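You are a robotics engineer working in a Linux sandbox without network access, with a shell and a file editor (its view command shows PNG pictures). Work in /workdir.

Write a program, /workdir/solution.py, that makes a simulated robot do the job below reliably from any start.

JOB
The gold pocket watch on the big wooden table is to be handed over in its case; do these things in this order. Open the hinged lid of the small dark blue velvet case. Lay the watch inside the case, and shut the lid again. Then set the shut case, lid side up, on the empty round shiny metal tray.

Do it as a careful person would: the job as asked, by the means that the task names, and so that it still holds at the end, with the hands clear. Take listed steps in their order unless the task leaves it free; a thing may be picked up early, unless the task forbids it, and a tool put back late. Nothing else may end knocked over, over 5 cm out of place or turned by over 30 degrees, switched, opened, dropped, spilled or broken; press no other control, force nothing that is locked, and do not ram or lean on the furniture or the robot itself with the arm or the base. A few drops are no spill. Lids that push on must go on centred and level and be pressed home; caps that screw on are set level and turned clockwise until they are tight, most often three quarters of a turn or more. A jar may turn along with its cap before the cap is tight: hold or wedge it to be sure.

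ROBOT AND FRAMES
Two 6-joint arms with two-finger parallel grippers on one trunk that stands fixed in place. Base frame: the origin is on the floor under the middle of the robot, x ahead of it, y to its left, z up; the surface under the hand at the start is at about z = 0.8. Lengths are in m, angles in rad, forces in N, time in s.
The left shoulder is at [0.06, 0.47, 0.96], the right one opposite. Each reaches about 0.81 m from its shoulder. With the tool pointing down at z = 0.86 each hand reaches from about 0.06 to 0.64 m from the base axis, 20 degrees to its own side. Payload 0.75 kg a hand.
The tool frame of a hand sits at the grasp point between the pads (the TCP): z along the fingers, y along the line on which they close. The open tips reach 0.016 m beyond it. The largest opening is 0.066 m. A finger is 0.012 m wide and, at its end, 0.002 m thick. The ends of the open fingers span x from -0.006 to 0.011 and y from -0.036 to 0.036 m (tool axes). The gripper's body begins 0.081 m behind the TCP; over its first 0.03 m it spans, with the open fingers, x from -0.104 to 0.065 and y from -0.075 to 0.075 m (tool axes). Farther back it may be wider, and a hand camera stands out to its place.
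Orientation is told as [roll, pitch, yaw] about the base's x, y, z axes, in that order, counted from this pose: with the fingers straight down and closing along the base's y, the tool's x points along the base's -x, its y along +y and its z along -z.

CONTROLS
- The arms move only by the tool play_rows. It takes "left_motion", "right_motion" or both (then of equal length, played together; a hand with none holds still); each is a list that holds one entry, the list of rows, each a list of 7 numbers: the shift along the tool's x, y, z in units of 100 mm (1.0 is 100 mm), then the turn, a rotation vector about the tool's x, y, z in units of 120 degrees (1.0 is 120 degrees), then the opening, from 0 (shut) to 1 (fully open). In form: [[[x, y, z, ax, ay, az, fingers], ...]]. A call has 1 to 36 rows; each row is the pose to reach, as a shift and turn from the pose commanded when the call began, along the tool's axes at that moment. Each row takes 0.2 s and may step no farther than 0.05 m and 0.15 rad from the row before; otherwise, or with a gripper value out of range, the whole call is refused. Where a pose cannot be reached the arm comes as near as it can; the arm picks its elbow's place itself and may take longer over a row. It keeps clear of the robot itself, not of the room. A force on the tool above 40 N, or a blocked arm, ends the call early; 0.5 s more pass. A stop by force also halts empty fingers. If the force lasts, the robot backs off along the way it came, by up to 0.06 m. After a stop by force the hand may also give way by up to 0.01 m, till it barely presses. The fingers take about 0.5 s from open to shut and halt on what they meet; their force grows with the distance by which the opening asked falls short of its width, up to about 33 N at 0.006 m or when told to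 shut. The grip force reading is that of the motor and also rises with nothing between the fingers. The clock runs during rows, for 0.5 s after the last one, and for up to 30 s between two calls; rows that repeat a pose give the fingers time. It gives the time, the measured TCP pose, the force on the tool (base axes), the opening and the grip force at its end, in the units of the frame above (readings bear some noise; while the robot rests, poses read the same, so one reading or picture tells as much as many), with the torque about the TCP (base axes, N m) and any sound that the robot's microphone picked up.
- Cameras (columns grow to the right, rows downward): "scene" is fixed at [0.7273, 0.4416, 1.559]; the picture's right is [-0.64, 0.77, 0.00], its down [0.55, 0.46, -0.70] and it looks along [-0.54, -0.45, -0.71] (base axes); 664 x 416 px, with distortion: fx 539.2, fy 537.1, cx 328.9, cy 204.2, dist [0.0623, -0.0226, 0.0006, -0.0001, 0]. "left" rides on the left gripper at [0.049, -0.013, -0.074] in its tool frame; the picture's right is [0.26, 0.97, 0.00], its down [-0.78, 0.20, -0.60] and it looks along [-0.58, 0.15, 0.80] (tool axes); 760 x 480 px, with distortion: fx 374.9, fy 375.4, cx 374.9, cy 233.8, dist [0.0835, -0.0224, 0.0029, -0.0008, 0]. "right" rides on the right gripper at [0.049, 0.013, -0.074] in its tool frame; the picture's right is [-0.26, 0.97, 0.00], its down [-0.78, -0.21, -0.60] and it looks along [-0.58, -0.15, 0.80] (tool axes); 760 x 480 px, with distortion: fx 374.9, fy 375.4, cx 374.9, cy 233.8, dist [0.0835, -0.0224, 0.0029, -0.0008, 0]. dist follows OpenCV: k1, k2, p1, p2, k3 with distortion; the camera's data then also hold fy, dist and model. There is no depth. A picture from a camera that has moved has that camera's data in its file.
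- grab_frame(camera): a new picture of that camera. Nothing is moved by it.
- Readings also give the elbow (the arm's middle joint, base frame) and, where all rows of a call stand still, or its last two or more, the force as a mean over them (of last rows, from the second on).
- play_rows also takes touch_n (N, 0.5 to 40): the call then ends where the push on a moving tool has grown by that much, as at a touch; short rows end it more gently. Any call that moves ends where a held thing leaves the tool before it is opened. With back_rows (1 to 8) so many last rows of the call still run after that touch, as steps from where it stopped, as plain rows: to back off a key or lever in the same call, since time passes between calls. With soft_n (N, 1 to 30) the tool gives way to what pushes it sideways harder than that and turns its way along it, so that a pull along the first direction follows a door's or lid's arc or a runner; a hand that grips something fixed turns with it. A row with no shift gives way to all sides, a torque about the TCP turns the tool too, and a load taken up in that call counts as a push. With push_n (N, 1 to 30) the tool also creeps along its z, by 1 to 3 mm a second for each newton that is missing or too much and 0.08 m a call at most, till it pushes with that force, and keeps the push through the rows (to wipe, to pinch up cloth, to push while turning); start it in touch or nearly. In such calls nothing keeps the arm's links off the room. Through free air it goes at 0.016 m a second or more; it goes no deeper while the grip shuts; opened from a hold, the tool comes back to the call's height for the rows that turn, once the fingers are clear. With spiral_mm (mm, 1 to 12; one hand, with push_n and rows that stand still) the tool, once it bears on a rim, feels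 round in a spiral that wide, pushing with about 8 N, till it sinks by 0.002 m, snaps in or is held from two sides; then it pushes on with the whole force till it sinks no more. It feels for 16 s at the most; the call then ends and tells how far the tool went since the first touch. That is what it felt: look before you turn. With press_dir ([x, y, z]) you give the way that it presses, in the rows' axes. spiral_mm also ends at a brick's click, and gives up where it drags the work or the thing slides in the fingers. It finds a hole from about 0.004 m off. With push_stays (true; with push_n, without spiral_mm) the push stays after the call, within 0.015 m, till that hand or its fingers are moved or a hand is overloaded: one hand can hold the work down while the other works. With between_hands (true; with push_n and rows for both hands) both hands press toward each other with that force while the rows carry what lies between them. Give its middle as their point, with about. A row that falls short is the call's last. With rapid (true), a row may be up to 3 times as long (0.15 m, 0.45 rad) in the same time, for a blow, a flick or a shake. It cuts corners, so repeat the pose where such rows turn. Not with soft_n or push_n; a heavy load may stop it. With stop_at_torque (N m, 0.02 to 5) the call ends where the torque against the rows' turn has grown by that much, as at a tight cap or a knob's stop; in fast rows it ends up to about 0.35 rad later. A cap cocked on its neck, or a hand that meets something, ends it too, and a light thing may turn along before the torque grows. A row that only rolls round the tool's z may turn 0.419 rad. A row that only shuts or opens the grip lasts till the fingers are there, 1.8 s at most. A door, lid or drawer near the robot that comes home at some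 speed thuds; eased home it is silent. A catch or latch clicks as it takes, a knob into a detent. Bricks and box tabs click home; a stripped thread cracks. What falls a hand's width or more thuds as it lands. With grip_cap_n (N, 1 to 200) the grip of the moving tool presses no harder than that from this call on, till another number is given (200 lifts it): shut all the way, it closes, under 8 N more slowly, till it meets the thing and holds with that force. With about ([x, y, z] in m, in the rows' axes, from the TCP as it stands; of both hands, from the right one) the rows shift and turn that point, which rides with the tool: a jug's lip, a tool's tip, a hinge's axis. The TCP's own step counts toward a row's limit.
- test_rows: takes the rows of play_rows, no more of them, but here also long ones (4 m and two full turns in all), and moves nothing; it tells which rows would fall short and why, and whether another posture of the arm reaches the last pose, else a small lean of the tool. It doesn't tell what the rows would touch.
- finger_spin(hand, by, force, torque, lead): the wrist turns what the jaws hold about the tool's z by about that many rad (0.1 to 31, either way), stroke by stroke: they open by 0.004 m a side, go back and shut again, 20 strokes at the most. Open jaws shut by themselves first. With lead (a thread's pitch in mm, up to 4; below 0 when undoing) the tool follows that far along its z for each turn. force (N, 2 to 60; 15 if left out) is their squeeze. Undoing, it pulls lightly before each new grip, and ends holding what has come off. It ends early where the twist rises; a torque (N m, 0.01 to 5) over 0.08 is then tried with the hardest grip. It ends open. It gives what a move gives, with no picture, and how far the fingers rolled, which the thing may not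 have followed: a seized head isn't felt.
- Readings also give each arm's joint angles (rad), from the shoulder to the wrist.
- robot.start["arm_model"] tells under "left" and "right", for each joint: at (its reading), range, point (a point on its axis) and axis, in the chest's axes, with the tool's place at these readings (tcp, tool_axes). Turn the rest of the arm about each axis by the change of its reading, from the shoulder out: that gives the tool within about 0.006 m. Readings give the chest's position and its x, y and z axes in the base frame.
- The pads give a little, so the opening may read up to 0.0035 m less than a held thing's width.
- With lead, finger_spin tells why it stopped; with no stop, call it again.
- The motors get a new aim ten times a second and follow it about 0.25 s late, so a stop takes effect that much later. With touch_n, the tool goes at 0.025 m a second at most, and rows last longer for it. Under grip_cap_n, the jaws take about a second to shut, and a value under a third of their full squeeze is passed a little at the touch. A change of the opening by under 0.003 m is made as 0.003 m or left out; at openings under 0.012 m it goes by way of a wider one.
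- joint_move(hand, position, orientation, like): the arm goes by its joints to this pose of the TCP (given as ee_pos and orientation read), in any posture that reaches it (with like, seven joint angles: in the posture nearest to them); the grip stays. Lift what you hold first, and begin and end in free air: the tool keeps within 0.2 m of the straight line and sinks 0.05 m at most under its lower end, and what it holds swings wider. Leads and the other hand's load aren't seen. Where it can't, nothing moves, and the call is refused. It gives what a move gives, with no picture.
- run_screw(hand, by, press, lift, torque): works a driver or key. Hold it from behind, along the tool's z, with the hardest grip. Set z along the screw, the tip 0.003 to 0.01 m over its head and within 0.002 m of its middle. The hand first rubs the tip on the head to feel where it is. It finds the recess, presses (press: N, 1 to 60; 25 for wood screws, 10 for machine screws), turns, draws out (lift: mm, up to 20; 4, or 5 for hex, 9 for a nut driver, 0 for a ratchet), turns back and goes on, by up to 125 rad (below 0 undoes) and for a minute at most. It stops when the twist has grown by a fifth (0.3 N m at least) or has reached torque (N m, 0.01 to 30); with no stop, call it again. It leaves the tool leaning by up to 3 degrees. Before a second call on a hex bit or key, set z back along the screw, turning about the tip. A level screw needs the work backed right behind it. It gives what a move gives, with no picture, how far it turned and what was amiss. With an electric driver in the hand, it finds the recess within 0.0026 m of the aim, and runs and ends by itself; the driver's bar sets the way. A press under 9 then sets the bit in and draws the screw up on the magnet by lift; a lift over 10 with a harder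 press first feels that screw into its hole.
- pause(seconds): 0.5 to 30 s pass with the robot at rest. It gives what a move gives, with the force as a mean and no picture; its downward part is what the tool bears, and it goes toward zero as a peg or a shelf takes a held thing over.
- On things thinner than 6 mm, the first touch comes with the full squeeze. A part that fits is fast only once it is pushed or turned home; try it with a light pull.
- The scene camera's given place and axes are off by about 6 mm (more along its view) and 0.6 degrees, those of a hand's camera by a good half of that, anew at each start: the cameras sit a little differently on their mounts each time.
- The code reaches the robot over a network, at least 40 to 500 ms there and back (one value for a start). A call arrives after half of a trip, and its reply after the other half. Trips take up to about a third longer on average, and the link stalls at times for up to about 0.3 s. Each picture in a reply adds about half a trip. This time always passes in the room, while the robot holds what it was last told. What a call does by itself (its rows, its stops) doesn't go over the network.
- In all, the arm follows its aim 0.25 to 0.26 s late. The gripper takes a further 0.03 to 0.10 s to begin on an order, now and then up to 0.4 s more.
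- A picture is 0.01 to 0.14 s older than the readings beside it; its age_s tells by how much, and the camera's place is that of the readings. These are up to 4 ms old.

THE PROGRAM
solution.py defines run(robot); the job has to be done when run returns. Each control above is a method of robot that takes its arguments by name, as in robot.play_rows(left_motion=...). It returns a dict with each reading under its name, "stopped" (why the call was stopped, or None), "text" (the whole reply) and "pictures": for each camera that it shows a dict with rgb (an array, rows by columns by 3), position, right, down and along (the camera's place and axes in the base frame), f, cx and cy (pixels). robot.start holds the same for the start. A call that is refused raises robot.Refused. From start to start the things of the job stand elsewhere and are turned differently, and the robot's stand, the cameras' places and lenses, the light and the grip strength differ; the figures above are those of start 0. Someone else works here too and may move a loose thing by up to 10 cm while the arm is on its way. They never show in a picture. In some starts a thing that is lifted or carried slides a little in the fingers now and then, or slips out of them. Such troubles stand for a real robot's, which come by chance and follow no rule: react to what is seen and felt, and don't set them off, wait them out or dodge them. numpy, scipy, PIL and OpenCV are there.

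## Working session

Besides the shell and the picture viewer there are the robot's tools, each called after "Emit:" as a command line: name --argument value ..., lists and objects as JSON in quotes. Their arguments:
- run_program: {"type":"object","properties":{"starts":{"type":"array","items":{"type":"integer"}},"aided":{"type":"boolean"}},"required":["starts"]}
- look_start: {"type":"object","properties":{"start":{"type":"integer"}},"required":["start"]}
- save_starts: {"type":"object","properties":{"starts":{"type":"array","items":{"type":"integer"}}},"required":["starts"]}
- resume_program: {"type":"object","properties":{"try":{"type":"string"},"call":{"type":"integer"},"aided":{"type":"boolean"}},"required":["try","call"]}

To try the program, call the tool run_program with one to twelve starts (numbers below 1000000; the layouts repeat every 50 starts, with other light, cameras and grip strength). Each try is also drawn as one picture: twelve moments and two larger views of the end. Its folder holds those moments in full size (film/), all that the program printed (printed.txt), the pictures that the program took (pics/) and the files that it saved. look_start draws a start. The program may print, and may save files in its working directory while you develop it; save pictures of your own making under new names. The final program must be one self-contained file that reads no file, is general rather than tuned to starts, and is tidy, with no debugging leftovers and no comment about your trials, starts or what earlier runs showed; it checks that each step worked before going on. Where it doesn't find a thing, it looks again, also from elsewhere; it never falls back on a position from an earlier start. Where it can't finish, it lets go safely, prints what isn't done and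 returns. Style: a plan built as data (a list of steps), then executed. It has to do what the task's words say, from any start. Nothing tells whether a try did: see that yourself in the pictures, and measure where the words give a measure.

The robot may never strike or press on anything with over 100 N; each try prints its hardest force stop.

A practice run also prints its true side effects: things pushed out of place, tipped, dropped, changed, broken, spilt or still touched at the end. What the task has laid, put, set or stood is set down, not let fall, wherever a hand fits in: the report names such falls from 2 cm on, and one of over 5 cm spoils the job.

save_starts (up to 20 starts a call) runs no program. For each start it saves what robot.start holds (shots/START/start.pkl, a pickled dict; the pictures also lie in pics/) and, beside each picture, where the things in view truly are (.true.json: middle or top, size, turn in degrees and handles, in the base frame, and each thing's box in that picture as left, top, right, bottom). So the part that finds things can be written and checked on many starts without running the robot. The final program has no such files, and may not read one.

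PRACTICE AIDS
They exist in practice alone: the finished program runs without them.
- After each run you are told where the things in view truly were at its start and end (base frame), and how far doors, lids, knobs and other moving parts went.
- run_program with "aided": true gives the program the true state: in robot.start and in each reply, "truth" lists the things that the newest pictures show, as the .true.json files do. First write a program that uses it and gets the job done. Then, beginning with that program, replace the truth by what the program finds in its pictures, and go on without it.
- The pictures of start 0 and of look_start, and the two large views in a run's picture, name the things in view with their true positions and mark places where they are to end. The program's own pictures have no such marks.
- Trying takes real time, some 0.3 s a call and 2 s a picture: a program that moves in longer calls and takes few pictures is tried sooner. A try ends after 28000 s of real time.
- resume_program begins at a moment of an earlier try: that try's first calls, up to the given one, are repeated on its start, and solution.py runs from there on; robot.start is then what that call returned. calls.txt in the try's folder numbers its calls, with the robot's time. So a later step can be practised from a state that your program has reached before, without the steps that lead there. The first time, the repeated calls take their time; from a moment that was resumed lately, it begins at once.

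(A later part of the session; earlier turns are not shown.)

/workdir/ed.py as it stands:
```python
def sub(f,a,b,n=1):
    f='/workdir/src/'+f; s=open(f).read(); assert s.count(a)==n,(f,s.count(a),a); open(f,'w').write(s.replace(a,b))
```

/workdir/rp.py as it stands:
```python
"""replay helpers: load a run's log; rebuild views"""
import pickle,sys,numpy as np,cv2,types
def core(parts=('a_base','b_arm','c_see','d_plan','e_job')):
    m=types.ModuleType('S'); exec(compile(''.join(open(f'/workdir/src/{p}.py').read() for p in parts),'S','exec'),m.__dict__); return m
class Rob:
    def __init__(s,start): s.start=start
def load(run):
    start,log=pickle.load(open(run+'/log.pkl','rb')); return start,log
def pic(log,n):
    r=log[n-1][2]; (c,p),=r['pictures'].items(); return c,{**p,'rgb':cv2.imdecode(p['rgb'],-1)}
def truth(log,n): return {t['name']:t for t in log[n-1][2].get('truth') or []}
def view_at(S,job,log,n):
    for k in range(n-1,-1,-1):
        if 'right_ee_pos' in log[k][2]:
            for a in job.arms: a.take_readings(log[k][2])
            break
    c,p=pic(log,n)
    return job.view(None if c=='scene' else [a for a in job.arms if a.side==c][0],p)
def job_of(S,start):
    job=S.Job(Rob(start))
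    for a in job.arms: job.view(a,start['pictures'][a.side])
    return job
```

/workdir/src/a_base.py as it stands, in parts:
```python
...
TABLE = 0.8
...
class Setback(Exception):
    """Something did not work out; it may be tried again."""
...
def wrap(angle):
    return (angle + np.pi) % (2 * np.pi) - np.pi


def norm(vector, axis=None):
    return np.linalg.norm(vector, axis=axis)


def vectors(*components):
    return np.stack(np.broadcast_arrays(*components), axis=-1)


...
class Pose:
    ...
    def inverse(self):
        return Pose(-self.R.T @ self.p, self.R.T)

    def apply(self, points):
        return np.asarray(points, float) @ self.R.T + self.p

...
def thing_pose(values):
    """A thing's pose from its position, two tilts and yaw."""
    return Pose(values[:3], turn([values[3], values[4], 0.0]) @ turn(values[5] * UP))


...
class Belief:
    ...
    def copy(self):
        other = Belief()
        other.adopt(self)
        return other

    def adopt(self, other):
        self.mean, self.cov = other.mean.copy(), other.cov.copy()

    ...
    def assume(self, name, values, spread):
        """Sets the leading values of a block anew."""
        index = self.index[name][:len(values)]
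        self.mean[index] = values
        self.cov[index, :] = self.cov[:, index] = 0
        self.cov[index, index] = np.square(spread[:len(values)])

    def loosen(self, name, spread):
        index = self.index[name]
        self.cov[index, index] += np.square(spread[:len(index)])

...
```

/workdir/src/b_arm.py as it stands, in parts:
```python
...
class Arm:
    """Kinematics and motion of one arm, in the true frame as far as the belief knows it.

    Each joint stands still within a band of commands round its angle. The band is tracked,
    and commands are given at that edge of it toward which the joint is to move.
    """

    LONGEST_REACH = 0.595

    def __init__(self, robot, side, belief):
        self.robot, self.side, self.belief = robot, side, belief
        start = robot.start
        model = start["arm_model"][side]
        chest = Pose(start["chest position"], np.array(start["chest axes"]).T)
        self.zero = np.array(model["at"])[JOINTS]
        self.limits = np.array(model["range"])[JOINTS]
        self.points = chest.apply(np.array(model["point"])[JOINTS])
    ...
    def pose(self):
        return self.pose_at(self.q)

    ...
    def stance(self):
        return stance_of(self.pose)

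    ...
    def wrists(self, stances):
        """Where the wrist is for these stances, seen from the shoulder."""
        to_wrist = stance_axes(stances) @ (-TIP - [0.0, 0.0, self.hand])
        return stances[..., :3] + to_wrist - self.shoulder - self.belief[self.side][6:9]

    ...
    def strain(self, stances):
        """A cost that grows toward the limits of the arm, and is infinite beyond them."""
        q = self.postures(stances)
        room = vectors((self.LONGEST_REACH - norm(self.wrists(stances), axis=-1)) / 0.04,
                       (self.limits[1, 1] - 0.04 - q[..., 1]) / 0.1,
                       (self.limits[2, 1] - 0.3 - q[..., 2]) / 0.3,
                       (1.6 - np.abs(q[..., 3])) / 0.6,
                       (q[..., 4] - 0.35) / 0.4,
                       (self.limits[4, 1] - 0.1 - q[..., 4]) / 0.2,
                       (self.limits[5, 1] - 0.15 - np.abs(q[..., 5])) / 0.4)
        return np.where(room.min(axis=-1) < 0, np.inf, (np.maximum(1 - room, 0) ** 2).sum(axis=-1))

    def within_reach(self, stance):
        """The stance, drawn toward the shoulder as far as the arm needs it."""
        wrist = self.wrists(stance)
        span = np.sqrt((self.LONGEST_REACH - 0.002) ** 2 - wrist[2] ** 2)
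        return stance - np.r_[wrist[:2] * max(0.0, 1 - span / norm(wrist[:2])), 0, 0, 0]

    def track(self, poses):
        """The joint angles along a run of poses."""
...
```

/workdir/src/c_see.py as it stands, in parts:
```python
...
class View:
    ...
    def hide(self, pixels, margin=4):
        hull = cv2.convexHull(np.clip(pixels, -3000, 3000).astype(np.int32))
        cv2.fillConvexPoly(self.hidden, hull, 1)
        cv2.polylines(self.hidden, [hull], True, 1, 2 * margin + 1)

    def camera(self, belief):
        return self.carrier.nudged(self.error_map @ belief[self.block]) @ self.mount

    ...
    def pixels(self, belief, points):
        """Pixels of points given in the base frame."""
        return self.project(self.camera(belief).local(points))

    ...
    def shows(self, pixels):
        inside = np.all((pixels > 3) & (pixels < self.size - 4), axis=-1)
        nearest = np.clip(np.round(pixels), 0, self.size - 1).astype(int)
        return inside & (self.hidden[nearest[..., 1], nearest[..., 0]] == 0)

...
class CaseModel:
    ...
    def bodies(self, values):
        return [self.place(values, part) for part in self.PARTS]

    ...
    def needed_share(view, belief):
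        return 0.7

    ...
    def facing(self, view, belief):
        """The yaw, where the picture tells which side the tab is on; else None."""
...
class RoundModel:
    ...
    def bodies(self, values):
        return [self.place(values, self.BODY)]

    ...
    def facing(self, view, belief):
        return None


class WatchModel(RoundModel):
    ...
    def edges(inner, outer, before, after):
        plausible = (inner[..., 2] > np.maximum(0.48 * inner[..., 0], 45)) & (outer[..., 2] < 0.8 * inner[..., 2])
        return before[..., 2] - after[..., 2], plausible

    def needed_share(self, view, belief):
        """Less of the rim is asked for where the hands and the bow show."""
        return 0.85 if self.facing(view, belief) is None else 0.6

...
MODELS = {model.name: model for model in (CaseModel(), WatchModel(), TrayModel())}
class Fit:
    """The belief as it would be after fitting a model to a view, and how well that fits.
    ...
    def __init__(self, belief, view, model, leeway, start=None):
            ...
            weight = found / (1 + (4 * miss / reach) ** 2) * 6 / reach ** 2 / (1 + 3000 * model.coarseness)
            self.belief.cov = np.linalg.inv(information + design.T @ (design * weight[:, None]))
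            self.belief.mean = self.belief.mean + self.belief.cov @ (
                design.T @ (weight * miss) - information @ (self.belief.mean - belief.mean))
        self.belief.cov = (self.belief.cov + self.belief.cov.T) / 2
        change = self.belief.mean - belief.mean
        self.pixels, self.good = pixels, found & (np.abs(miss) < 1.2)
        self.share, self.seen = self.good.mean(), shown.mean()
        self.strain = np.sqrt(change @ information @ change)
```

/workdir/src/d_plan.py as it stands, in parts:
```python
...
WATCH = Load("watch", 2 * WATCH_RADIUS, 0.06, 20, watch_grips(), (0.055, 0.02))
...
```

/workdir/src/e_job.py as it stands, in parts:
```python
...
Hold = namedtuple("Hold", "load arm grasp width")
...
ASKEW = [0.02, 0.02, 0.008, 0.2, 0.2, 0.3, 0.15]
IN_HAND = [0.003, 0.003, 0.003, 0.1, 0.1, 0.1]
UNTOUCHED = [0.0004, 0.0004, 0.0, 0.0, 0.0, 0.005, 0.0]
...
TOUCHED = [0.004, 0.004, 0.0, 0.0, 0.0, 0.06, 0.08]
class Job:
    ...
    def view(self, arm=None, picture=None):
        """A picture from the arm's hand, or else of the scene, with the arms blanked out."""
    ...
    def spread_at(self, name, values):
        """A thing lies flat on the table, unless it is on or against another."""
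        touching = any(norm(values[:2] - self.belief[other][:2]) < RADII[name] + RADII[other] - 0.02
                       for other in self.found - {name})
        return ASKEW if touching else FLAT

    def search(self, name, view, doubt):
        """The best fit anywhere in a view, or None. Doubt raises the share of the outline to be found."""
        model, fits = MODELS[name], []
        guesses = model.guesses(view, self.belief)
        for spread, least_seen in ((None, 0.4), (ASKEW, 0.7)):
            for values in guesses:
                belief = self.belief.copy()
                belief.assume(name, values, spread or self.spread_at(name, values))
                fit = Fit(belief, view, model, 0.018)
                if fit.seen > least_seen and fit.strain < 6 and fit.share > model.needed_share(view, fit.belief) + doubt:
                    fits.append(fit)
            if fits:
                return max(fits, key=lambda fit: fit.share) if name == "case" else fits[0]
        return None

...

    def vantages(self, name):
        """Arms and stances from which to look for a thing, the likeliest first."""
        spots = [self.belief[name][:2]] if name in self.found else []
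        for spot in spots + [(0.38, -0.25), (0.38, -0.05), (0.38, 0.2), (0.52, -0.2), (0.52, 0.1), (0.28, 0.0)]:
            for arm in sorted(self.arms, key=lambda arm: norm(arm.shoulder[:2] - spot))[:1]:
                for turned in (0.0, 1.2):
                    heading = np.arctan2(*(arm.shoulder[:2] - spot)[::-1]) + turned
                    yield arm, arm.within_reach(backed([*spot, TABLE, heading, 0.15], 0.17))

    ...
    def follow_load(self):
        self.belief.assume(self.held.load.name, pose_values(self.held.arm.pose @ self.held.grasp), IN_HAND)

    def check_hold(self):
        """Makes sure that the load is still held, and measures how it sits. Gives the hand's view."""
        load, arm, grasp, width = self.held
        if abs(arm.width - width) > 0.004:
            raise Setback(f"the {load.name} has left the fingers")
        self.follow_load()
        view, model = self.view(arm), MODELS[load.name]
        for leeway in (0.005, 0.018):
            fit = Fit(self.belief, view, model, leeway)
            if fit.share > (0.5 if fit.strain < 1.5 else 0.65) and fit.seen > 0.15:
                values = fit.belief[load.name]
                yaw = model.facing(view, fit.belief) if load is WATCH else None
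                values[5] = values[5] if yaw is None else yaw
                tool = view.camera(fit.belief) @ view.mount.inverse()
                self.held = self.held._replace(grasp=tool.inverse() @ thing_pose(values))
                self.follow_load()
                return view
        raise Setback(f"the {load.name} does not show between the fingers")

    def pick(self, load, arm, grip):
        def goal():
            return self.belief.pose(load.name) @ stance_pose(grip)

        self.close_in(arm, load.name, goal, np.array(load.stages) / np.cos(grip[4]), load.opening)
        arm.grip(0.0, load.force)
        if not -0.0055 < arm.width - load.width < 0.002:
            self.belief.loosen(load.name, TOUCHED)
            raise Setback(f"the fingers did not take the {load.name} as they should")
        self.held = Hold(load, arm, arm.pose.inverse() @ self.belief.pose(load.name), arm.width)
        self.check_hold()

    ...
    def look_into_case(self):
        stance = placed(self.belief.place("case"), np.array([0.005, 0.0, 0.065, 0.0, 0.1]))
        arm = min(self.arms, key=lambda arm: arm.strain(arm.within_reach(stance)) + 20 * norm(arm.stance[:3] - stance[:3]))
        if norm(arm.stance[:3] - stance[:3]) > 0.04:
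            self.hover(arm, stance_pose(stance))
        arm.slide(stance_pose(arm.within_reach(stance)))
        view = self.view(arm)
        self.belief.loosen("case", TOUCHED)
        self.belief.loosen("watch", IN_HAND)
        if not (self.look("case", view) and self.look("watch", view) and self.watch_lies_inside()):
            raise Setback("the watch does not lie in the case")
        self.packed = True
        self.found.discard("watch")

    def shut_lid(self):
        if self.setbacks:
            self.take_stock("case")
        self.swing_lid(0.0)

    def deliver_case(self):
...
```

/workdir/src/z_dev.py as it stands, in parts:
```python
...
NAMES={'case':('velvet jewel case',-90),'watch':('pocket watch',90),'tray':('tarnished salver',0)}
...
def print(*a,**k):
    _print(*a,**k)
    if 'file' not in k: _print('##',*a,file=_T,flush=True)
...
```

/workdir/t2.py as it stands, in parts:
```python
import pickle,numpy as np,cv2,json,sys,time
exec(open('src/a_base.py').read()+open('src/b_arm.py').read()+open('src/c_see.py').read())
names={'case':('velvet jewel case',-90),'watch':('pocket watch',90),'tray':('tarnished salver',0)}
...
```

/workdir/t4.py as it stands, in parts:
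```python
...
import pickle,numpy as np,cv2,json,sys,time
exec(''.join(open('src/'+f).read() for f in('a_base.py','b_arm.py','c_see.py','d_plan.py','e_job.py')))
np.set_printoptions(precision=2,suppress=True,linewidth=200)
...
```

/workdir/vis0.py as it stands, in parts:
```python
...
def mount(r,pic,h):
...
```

View /workdir/v/a.png

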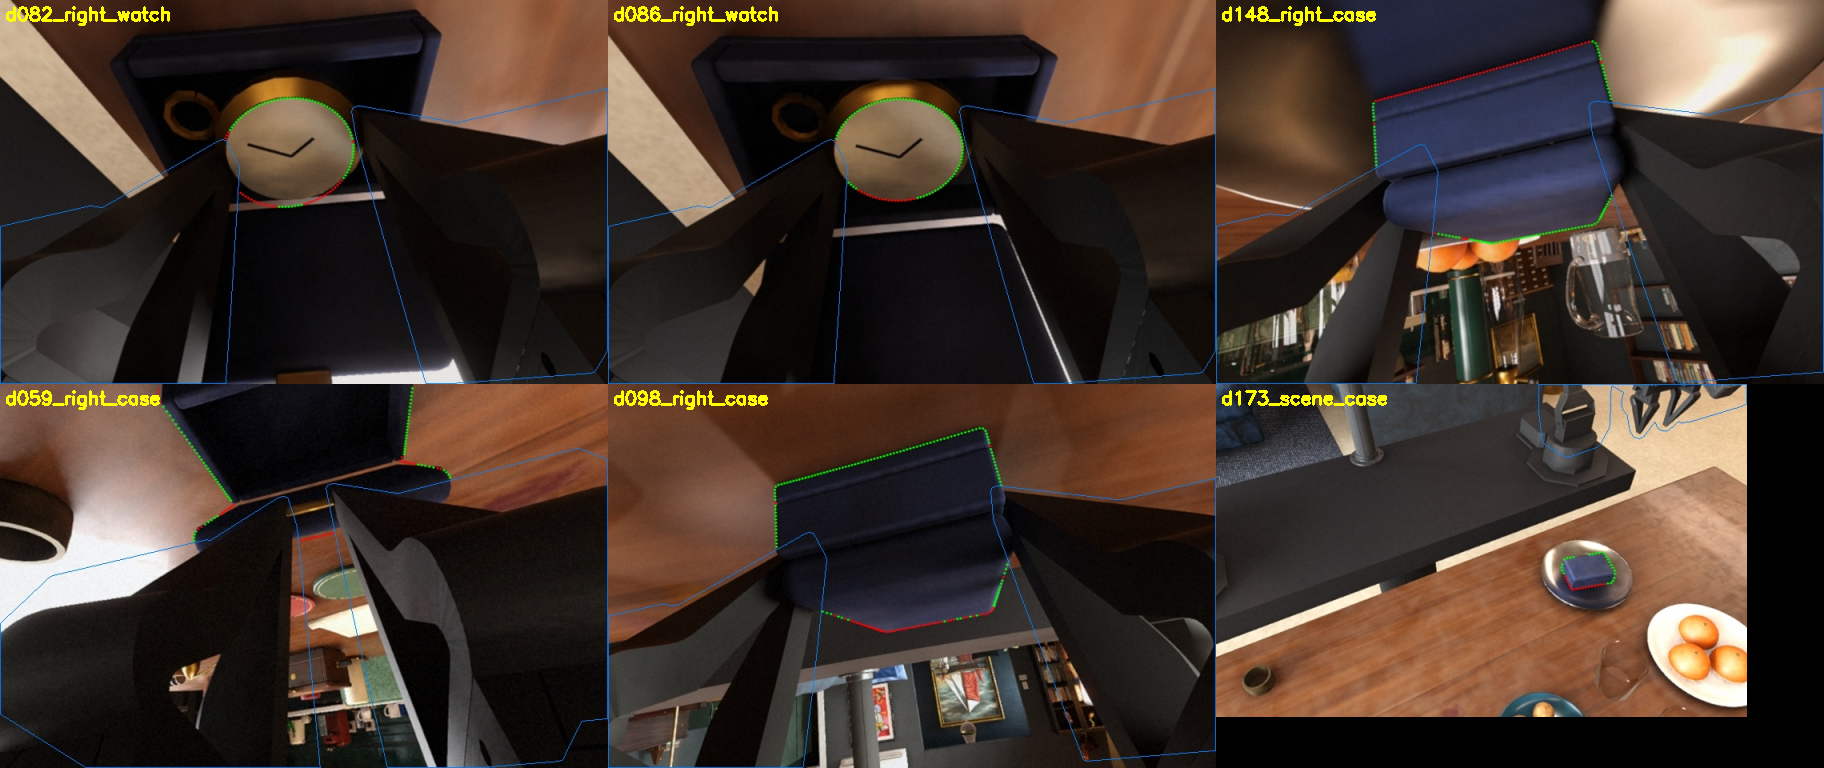

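```bash
cd /workdir && python3 - <<'EOF'
from ed import sub
s=open('src/e_job.py').read()
a=s.index('    def search(self'); b=s.index('    def vantages(')
s=s[:a]+'''    def track(self, name, view, trials):
        """The best fit near where a thing is believed to be. A trial is a spread and a leeway."""
        prior, best = self.belief.copy(), None
        for spread, leeway in trials:
            prior.loosen(name, spread)
            fit = Fit(prior, view, MODELS[name], leeway)
            if best is None or fit.rating > best.rating + 0.05:
                best = fit
            if best.rating > 0.88:
                break
        return best

    def search(self, name, view, least):
        """The best fit anywhere in a view that is rated over the least, or None."""
        model, fits = MODELS[name], []
        guesses = model.guesses(view, self.belief)
        for spread, least_seen in ((None, 0.4), (ASKEW, 0.7)):
            for values in guesses:
                belief = self.belief.copy()
                belief.assume(name, values, spread or self.spread_at(name, values))
                fit = Fit(belief, view, model, 0.018)
                if fit.seen > least_seen and fit.rating > max(model.needed_share(view, fit.belief), least):
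                    fits.append(fit)
            if fits:
                return max(fits, key=lambda fit: fit.share) if name == "case" else fits[0]
        return None

    def look(self, name, view):
        """Updates the belief of a thing. True if it is seen, False if it is gone, None if it is out of view."""
        if self.held:
            self.follow_load()
            for body in MODELS[self.held.load.name].bodies(self.belief[self.held.load.name]):
                view.hide(view.pixels(self.belief, body), 6)
        fit, missed, least = None, None, 0.0
        if name in self.found:
            fit = self.track(name, view, ((UNTOUCHED, 0.003), (UNTOUCHED, 0.01), (TOUCHED, 0.016)))
            missed, least = (False, fit.rating + 0.22) if fit.seen > 0.3 else (None, 0.8)
        anew = self.search(name, view, least) if least < 1 and not (fit and fit.rating > 0.8) else None
        if anew:
            self.faced.discard(name)
        elif not (fit and fit.rating > 0.5):
            return missed
        self.belief.adopt((anew or fit).belief)
        self.found.add(name)
        yaw = MODELS[name].facing(view, self.belief)
        if yaw is not None:
            self.belief.mean[self.belief.index[name][5]] = yaw
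            self.faced.add(name)
        return True

'''+s[b:]
a=s.index('        view, model = self.view(arm), MODELS[load.name]'); b=s.index('    def pick(')
s=s[:a]+'''        view = self.view(arm)
        fit = self.track(load.name, view, ((UNTOUCHED, 0.0015), (UNTOUCHED, 0.005), (IN_HAND, 0.018)))
        if fit.rating < 0.45:
            raise Setback(f"the {load.name} does not show between the fingers")
        values = fit.belief[load.name]
        yaw = MODELS[load.name].facing(view, fit.belief) if load is WATCH else None
        values[5] = values[5] if yaw is None else yaw
        tool = view.camera(fit.belief) @ view.mount.inverse()
        self.held = self.held._replace(grasp=tool.inverse() @ thing_pose(values))
        self.follow_load()
        return view

'''+s[b:]
open('src/e_job.py','w').write(s)
sub('e_job.py','IN_HAND = [0.003, 0.003, 0.003, 0.1, 0.1, 0.1]','IN_HAND = [0.003, 0.003, 0.003, 0.1, 0.1, 0.1, 0.0]')
sub('c_see.py','''        self.strain = np.sqrt(change @ information @ change)
''','''        self.strain = np.sqrt(change @ information @ change)

    @property
    def rating(self):
        """The share that was found, less so where the belief is strained; nought where little shows."""
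        return (self.share - 0.15 * max(self.strain - 3.5, 0.0)) * (self.seen > 0.18)
''')
sub('c_see.py','np.maximum(0.48 * inner[..., 0], 45)','np.maximum(0.48 * inner[..., 0], 28)')
sub('b_arm.py','''    LONGEST_REACH = 0.595
''','''    # Near its full stretch, the joints' friction reads as a force that stops the arm.
    EASY_REACH, LONGEST_REACH = 0.568, 0.595
''')
sub('b_arm.py','''        room = vectors((self.LONGEST_REACH - norm(self.wrists(stances), axis=-1)) / 0.04,
''','''        room = vectors((self.LONGEST_REACH - norm(self.wrists(stances), axis=-1)) / 0.05,
''')
sub('b_arm.py','''        return np.where(room.min(axis=-1) < 0, np.inf, (np.maximum(1 - room, 0) ** 2).sum(axis=-1))
''','''        return np.where(room.min(axis=-1) < 0, np.inf, np.maximum(1 - room, 0) ** 2 @ [5, 1, 1, 1, 1, 1, 1])
''')
sub('b_arm.py','''    def within_reach(self, stance):
        """The stance, drawn toward the shoulder as far as the arm needs it."""
        wrist = self.wrists(stance)
        span = np.sqrt((self.LONGEST_REACH - 0.002) ** 2 - wrist[2] ** 2)
''','''    def within_reach(self, stance):
        """The stance, drawn toward the shoulder as far as the arm needs it; high up, as is easy for it."""
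        wrist = self.wrists(stance)
        reach = np.interp(stance[2] - TABLE, [0.06, 0.12], [self.LONGEST_REACH - 0.002, self.EASY_REACH])
        span = np.sqrt(reach ** 2 - wrist[2] ** 2)
''')
EOF
cat > reg.py <<'EOF'
"""reg.py GLOB : re-run the logged looks with the present code; print what differs from truth"""
from rp import *
import glob,time
S=core(); NAMES={'case':('velvet jewel case',-90,.011),'watch':('pocket watch',90,.006),'tray':('tarnished salver',0,.008)}
tot=0;t0=time.time()
for run in sorted(glob.glob('runs/'+sys.argv[1])):
    start,log=load(run); job=job_of(S,start); out=[]; shares=[]
    for n,kind,nm,mean,cov,found,held,mounts in pickle.load(open(run+'/priors.pkl','rb')):
        for a,m in zip(job.arms,mounts): a.mount=m and S.Pose(*m)
        job.belief.mean=mean.copy(); v=view_at(S,job,log,n); job.belief.mean,job.belief.cov=mean.copy(),cov.copy()
        job.found.clear(); job.found|=found
        job.held=held and S.Hold({'case':S.CASE,'watch':S.WATCH}[held[0]],[a for a in job.arms if a.side==held[1]][0],S.Pose(held[2],held[3]),held[4])
        job.faced={'case','watch'}; tot+=1
        if kind=='look': r=job.look(nm,v)
        else:
            job.view=lambda *a:v
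            try: job.check_hold(); r=True
            except S.Setback as e: r=False
            del job.view
        T=truth(log,n); t=T.get(NAMES[nm][0]); tag=f'{n}{v.block[0]}{nm[0]}'
        if r is False: out.append(tag+':GONE')
        elif r and t:
            P=job.belief.pose(nm); e=np.linalg.norm(P.apply([0,0,NAMES[nm][2]])-t['centre'])*1e3
            y=abs(np.degrees(S.wrap(job.belief[nm][5]-np.radians(t['yaw']+NAMES[nm][1])))) if nm in job.faced else 0
            ti=abs(np.degrees(P.tilt)-t['tilt']); l=abs(np.degrees(job.belief.lid)-T['jewel case lid']['now']) if nm=='case' and 'jewel case lid' in T else 0
            if e>(30 if v.block=='scene' else 15) or y>6 or ti>3 or l>3: out.append(f'{tag}:e{e:.0f} y{y:.0f} t{ti:.0f} l{l:.0f}')
            elif nm in found and nm!='tray' and job.belief.cov[job.belief.index[nm][0],0]==0 and 0: out.append(tag+':anew')
    print(run[5:],'; '.join(out),flush=True)
print(tot,time.time()-t0)
EOF
python3 reg.py '01[12]_*'
```

```text
Traceback (most recent call last):
  File "/workdir/reg.py", line 10, in <module>
    job.belief.mean=mean.copy(); v=view_at(S,job,log,n); job.belief.mean,job.belief.cov=mean.copy(),cov.copy()
                                   ~~~~~~~^^^^^^^^^^^^^
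  File "/workdir/rp.py", line 17, in view_at
    c,p=pic(log,n)
        ~~~^^^^^^^
  File "/workdir/rp.py", line 10, in pic
    r=log[n-1][2]; (c,p),=r['pictures'].items(); return c,{**p,'rgb':cv2.imdecode(p['rgb'],-1)}
                          ~^^^^^^^^^^^^
KeyError: 'pictures'
```

```bash
cd /workdir && sed -i "s/^        for a,m in zip(job.arms,mounts)/        if 'pictures' not in log[n-1][2]: continue\n&/" reg.py && python3 reg.py '01[12]_*'
```

```text
011_start0 14rc:GONE; 101rc:e5 y0 t2 l6; 103rc:e7 y0 t9 l1; 106rc:e5 y0 t0 l7; 108sc:e5 y0 t0 l5
011_start2 45rc:e7 y1 t4 l2
011_start3 6sc:e8 y180 t0 l0; 7sc:e7 y180 t0 l0
011_start4 120rc:e9 y1 t3 l7; 122rc:e10 y1 t9 l0
012_start10 
012_start11 57rw:GONE; 124lc:e8 y1 t0 l10; 126lc:e7 y1 t0 l10; 128lc:e8 y1 t0 l9
012_start12 
012_start5 
012_start6 18rc:e2 y180 t0 l0; 119rc:e3 y0 t0 l4; 121rc:e2 y0 t0 l5
012_start7 
012_start8 
012_start9 
956 40.064635038375854
```

```bash
cd /workdir; ls; wc -l src/*; cat build.sh
```

```text
an.py
an2.py
an3.py
an4.py
an5.py
an6.py
an7.py
an8.py
audit.py
build.sh
c1.py
c2.py
c3.py
c4.py
ed.py
fingfit.py
lg.py
lib0.py
mont.py
old
pics
reg.py
rp.py
runs
shots
solution.py
src
start0
summ.py
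t1.py
t2.py
t3.py
t4.py
tr.py
trace.txt
v
vis0.py
w1.py
w2.py
  240 src/a_base.py
  269 src/b_arm.py
  500 src/c_see.py
  249 src/d_plan.py
  552 src/e_job.py
   38 src/x_exp1.py
   50 src/x_exp2.py
   19 src/x_exp3.py
  109 src/z_dev.py
 2026 total
#!/bin/bash
# usage: build.sh file...   (parts after the core)
cd /workdir/src; cat a_base.py b_arm.py c_see.py "$@" > ../solution.py; python3 -c "import ast;ast.parse(open('../solution.py').read())"
```

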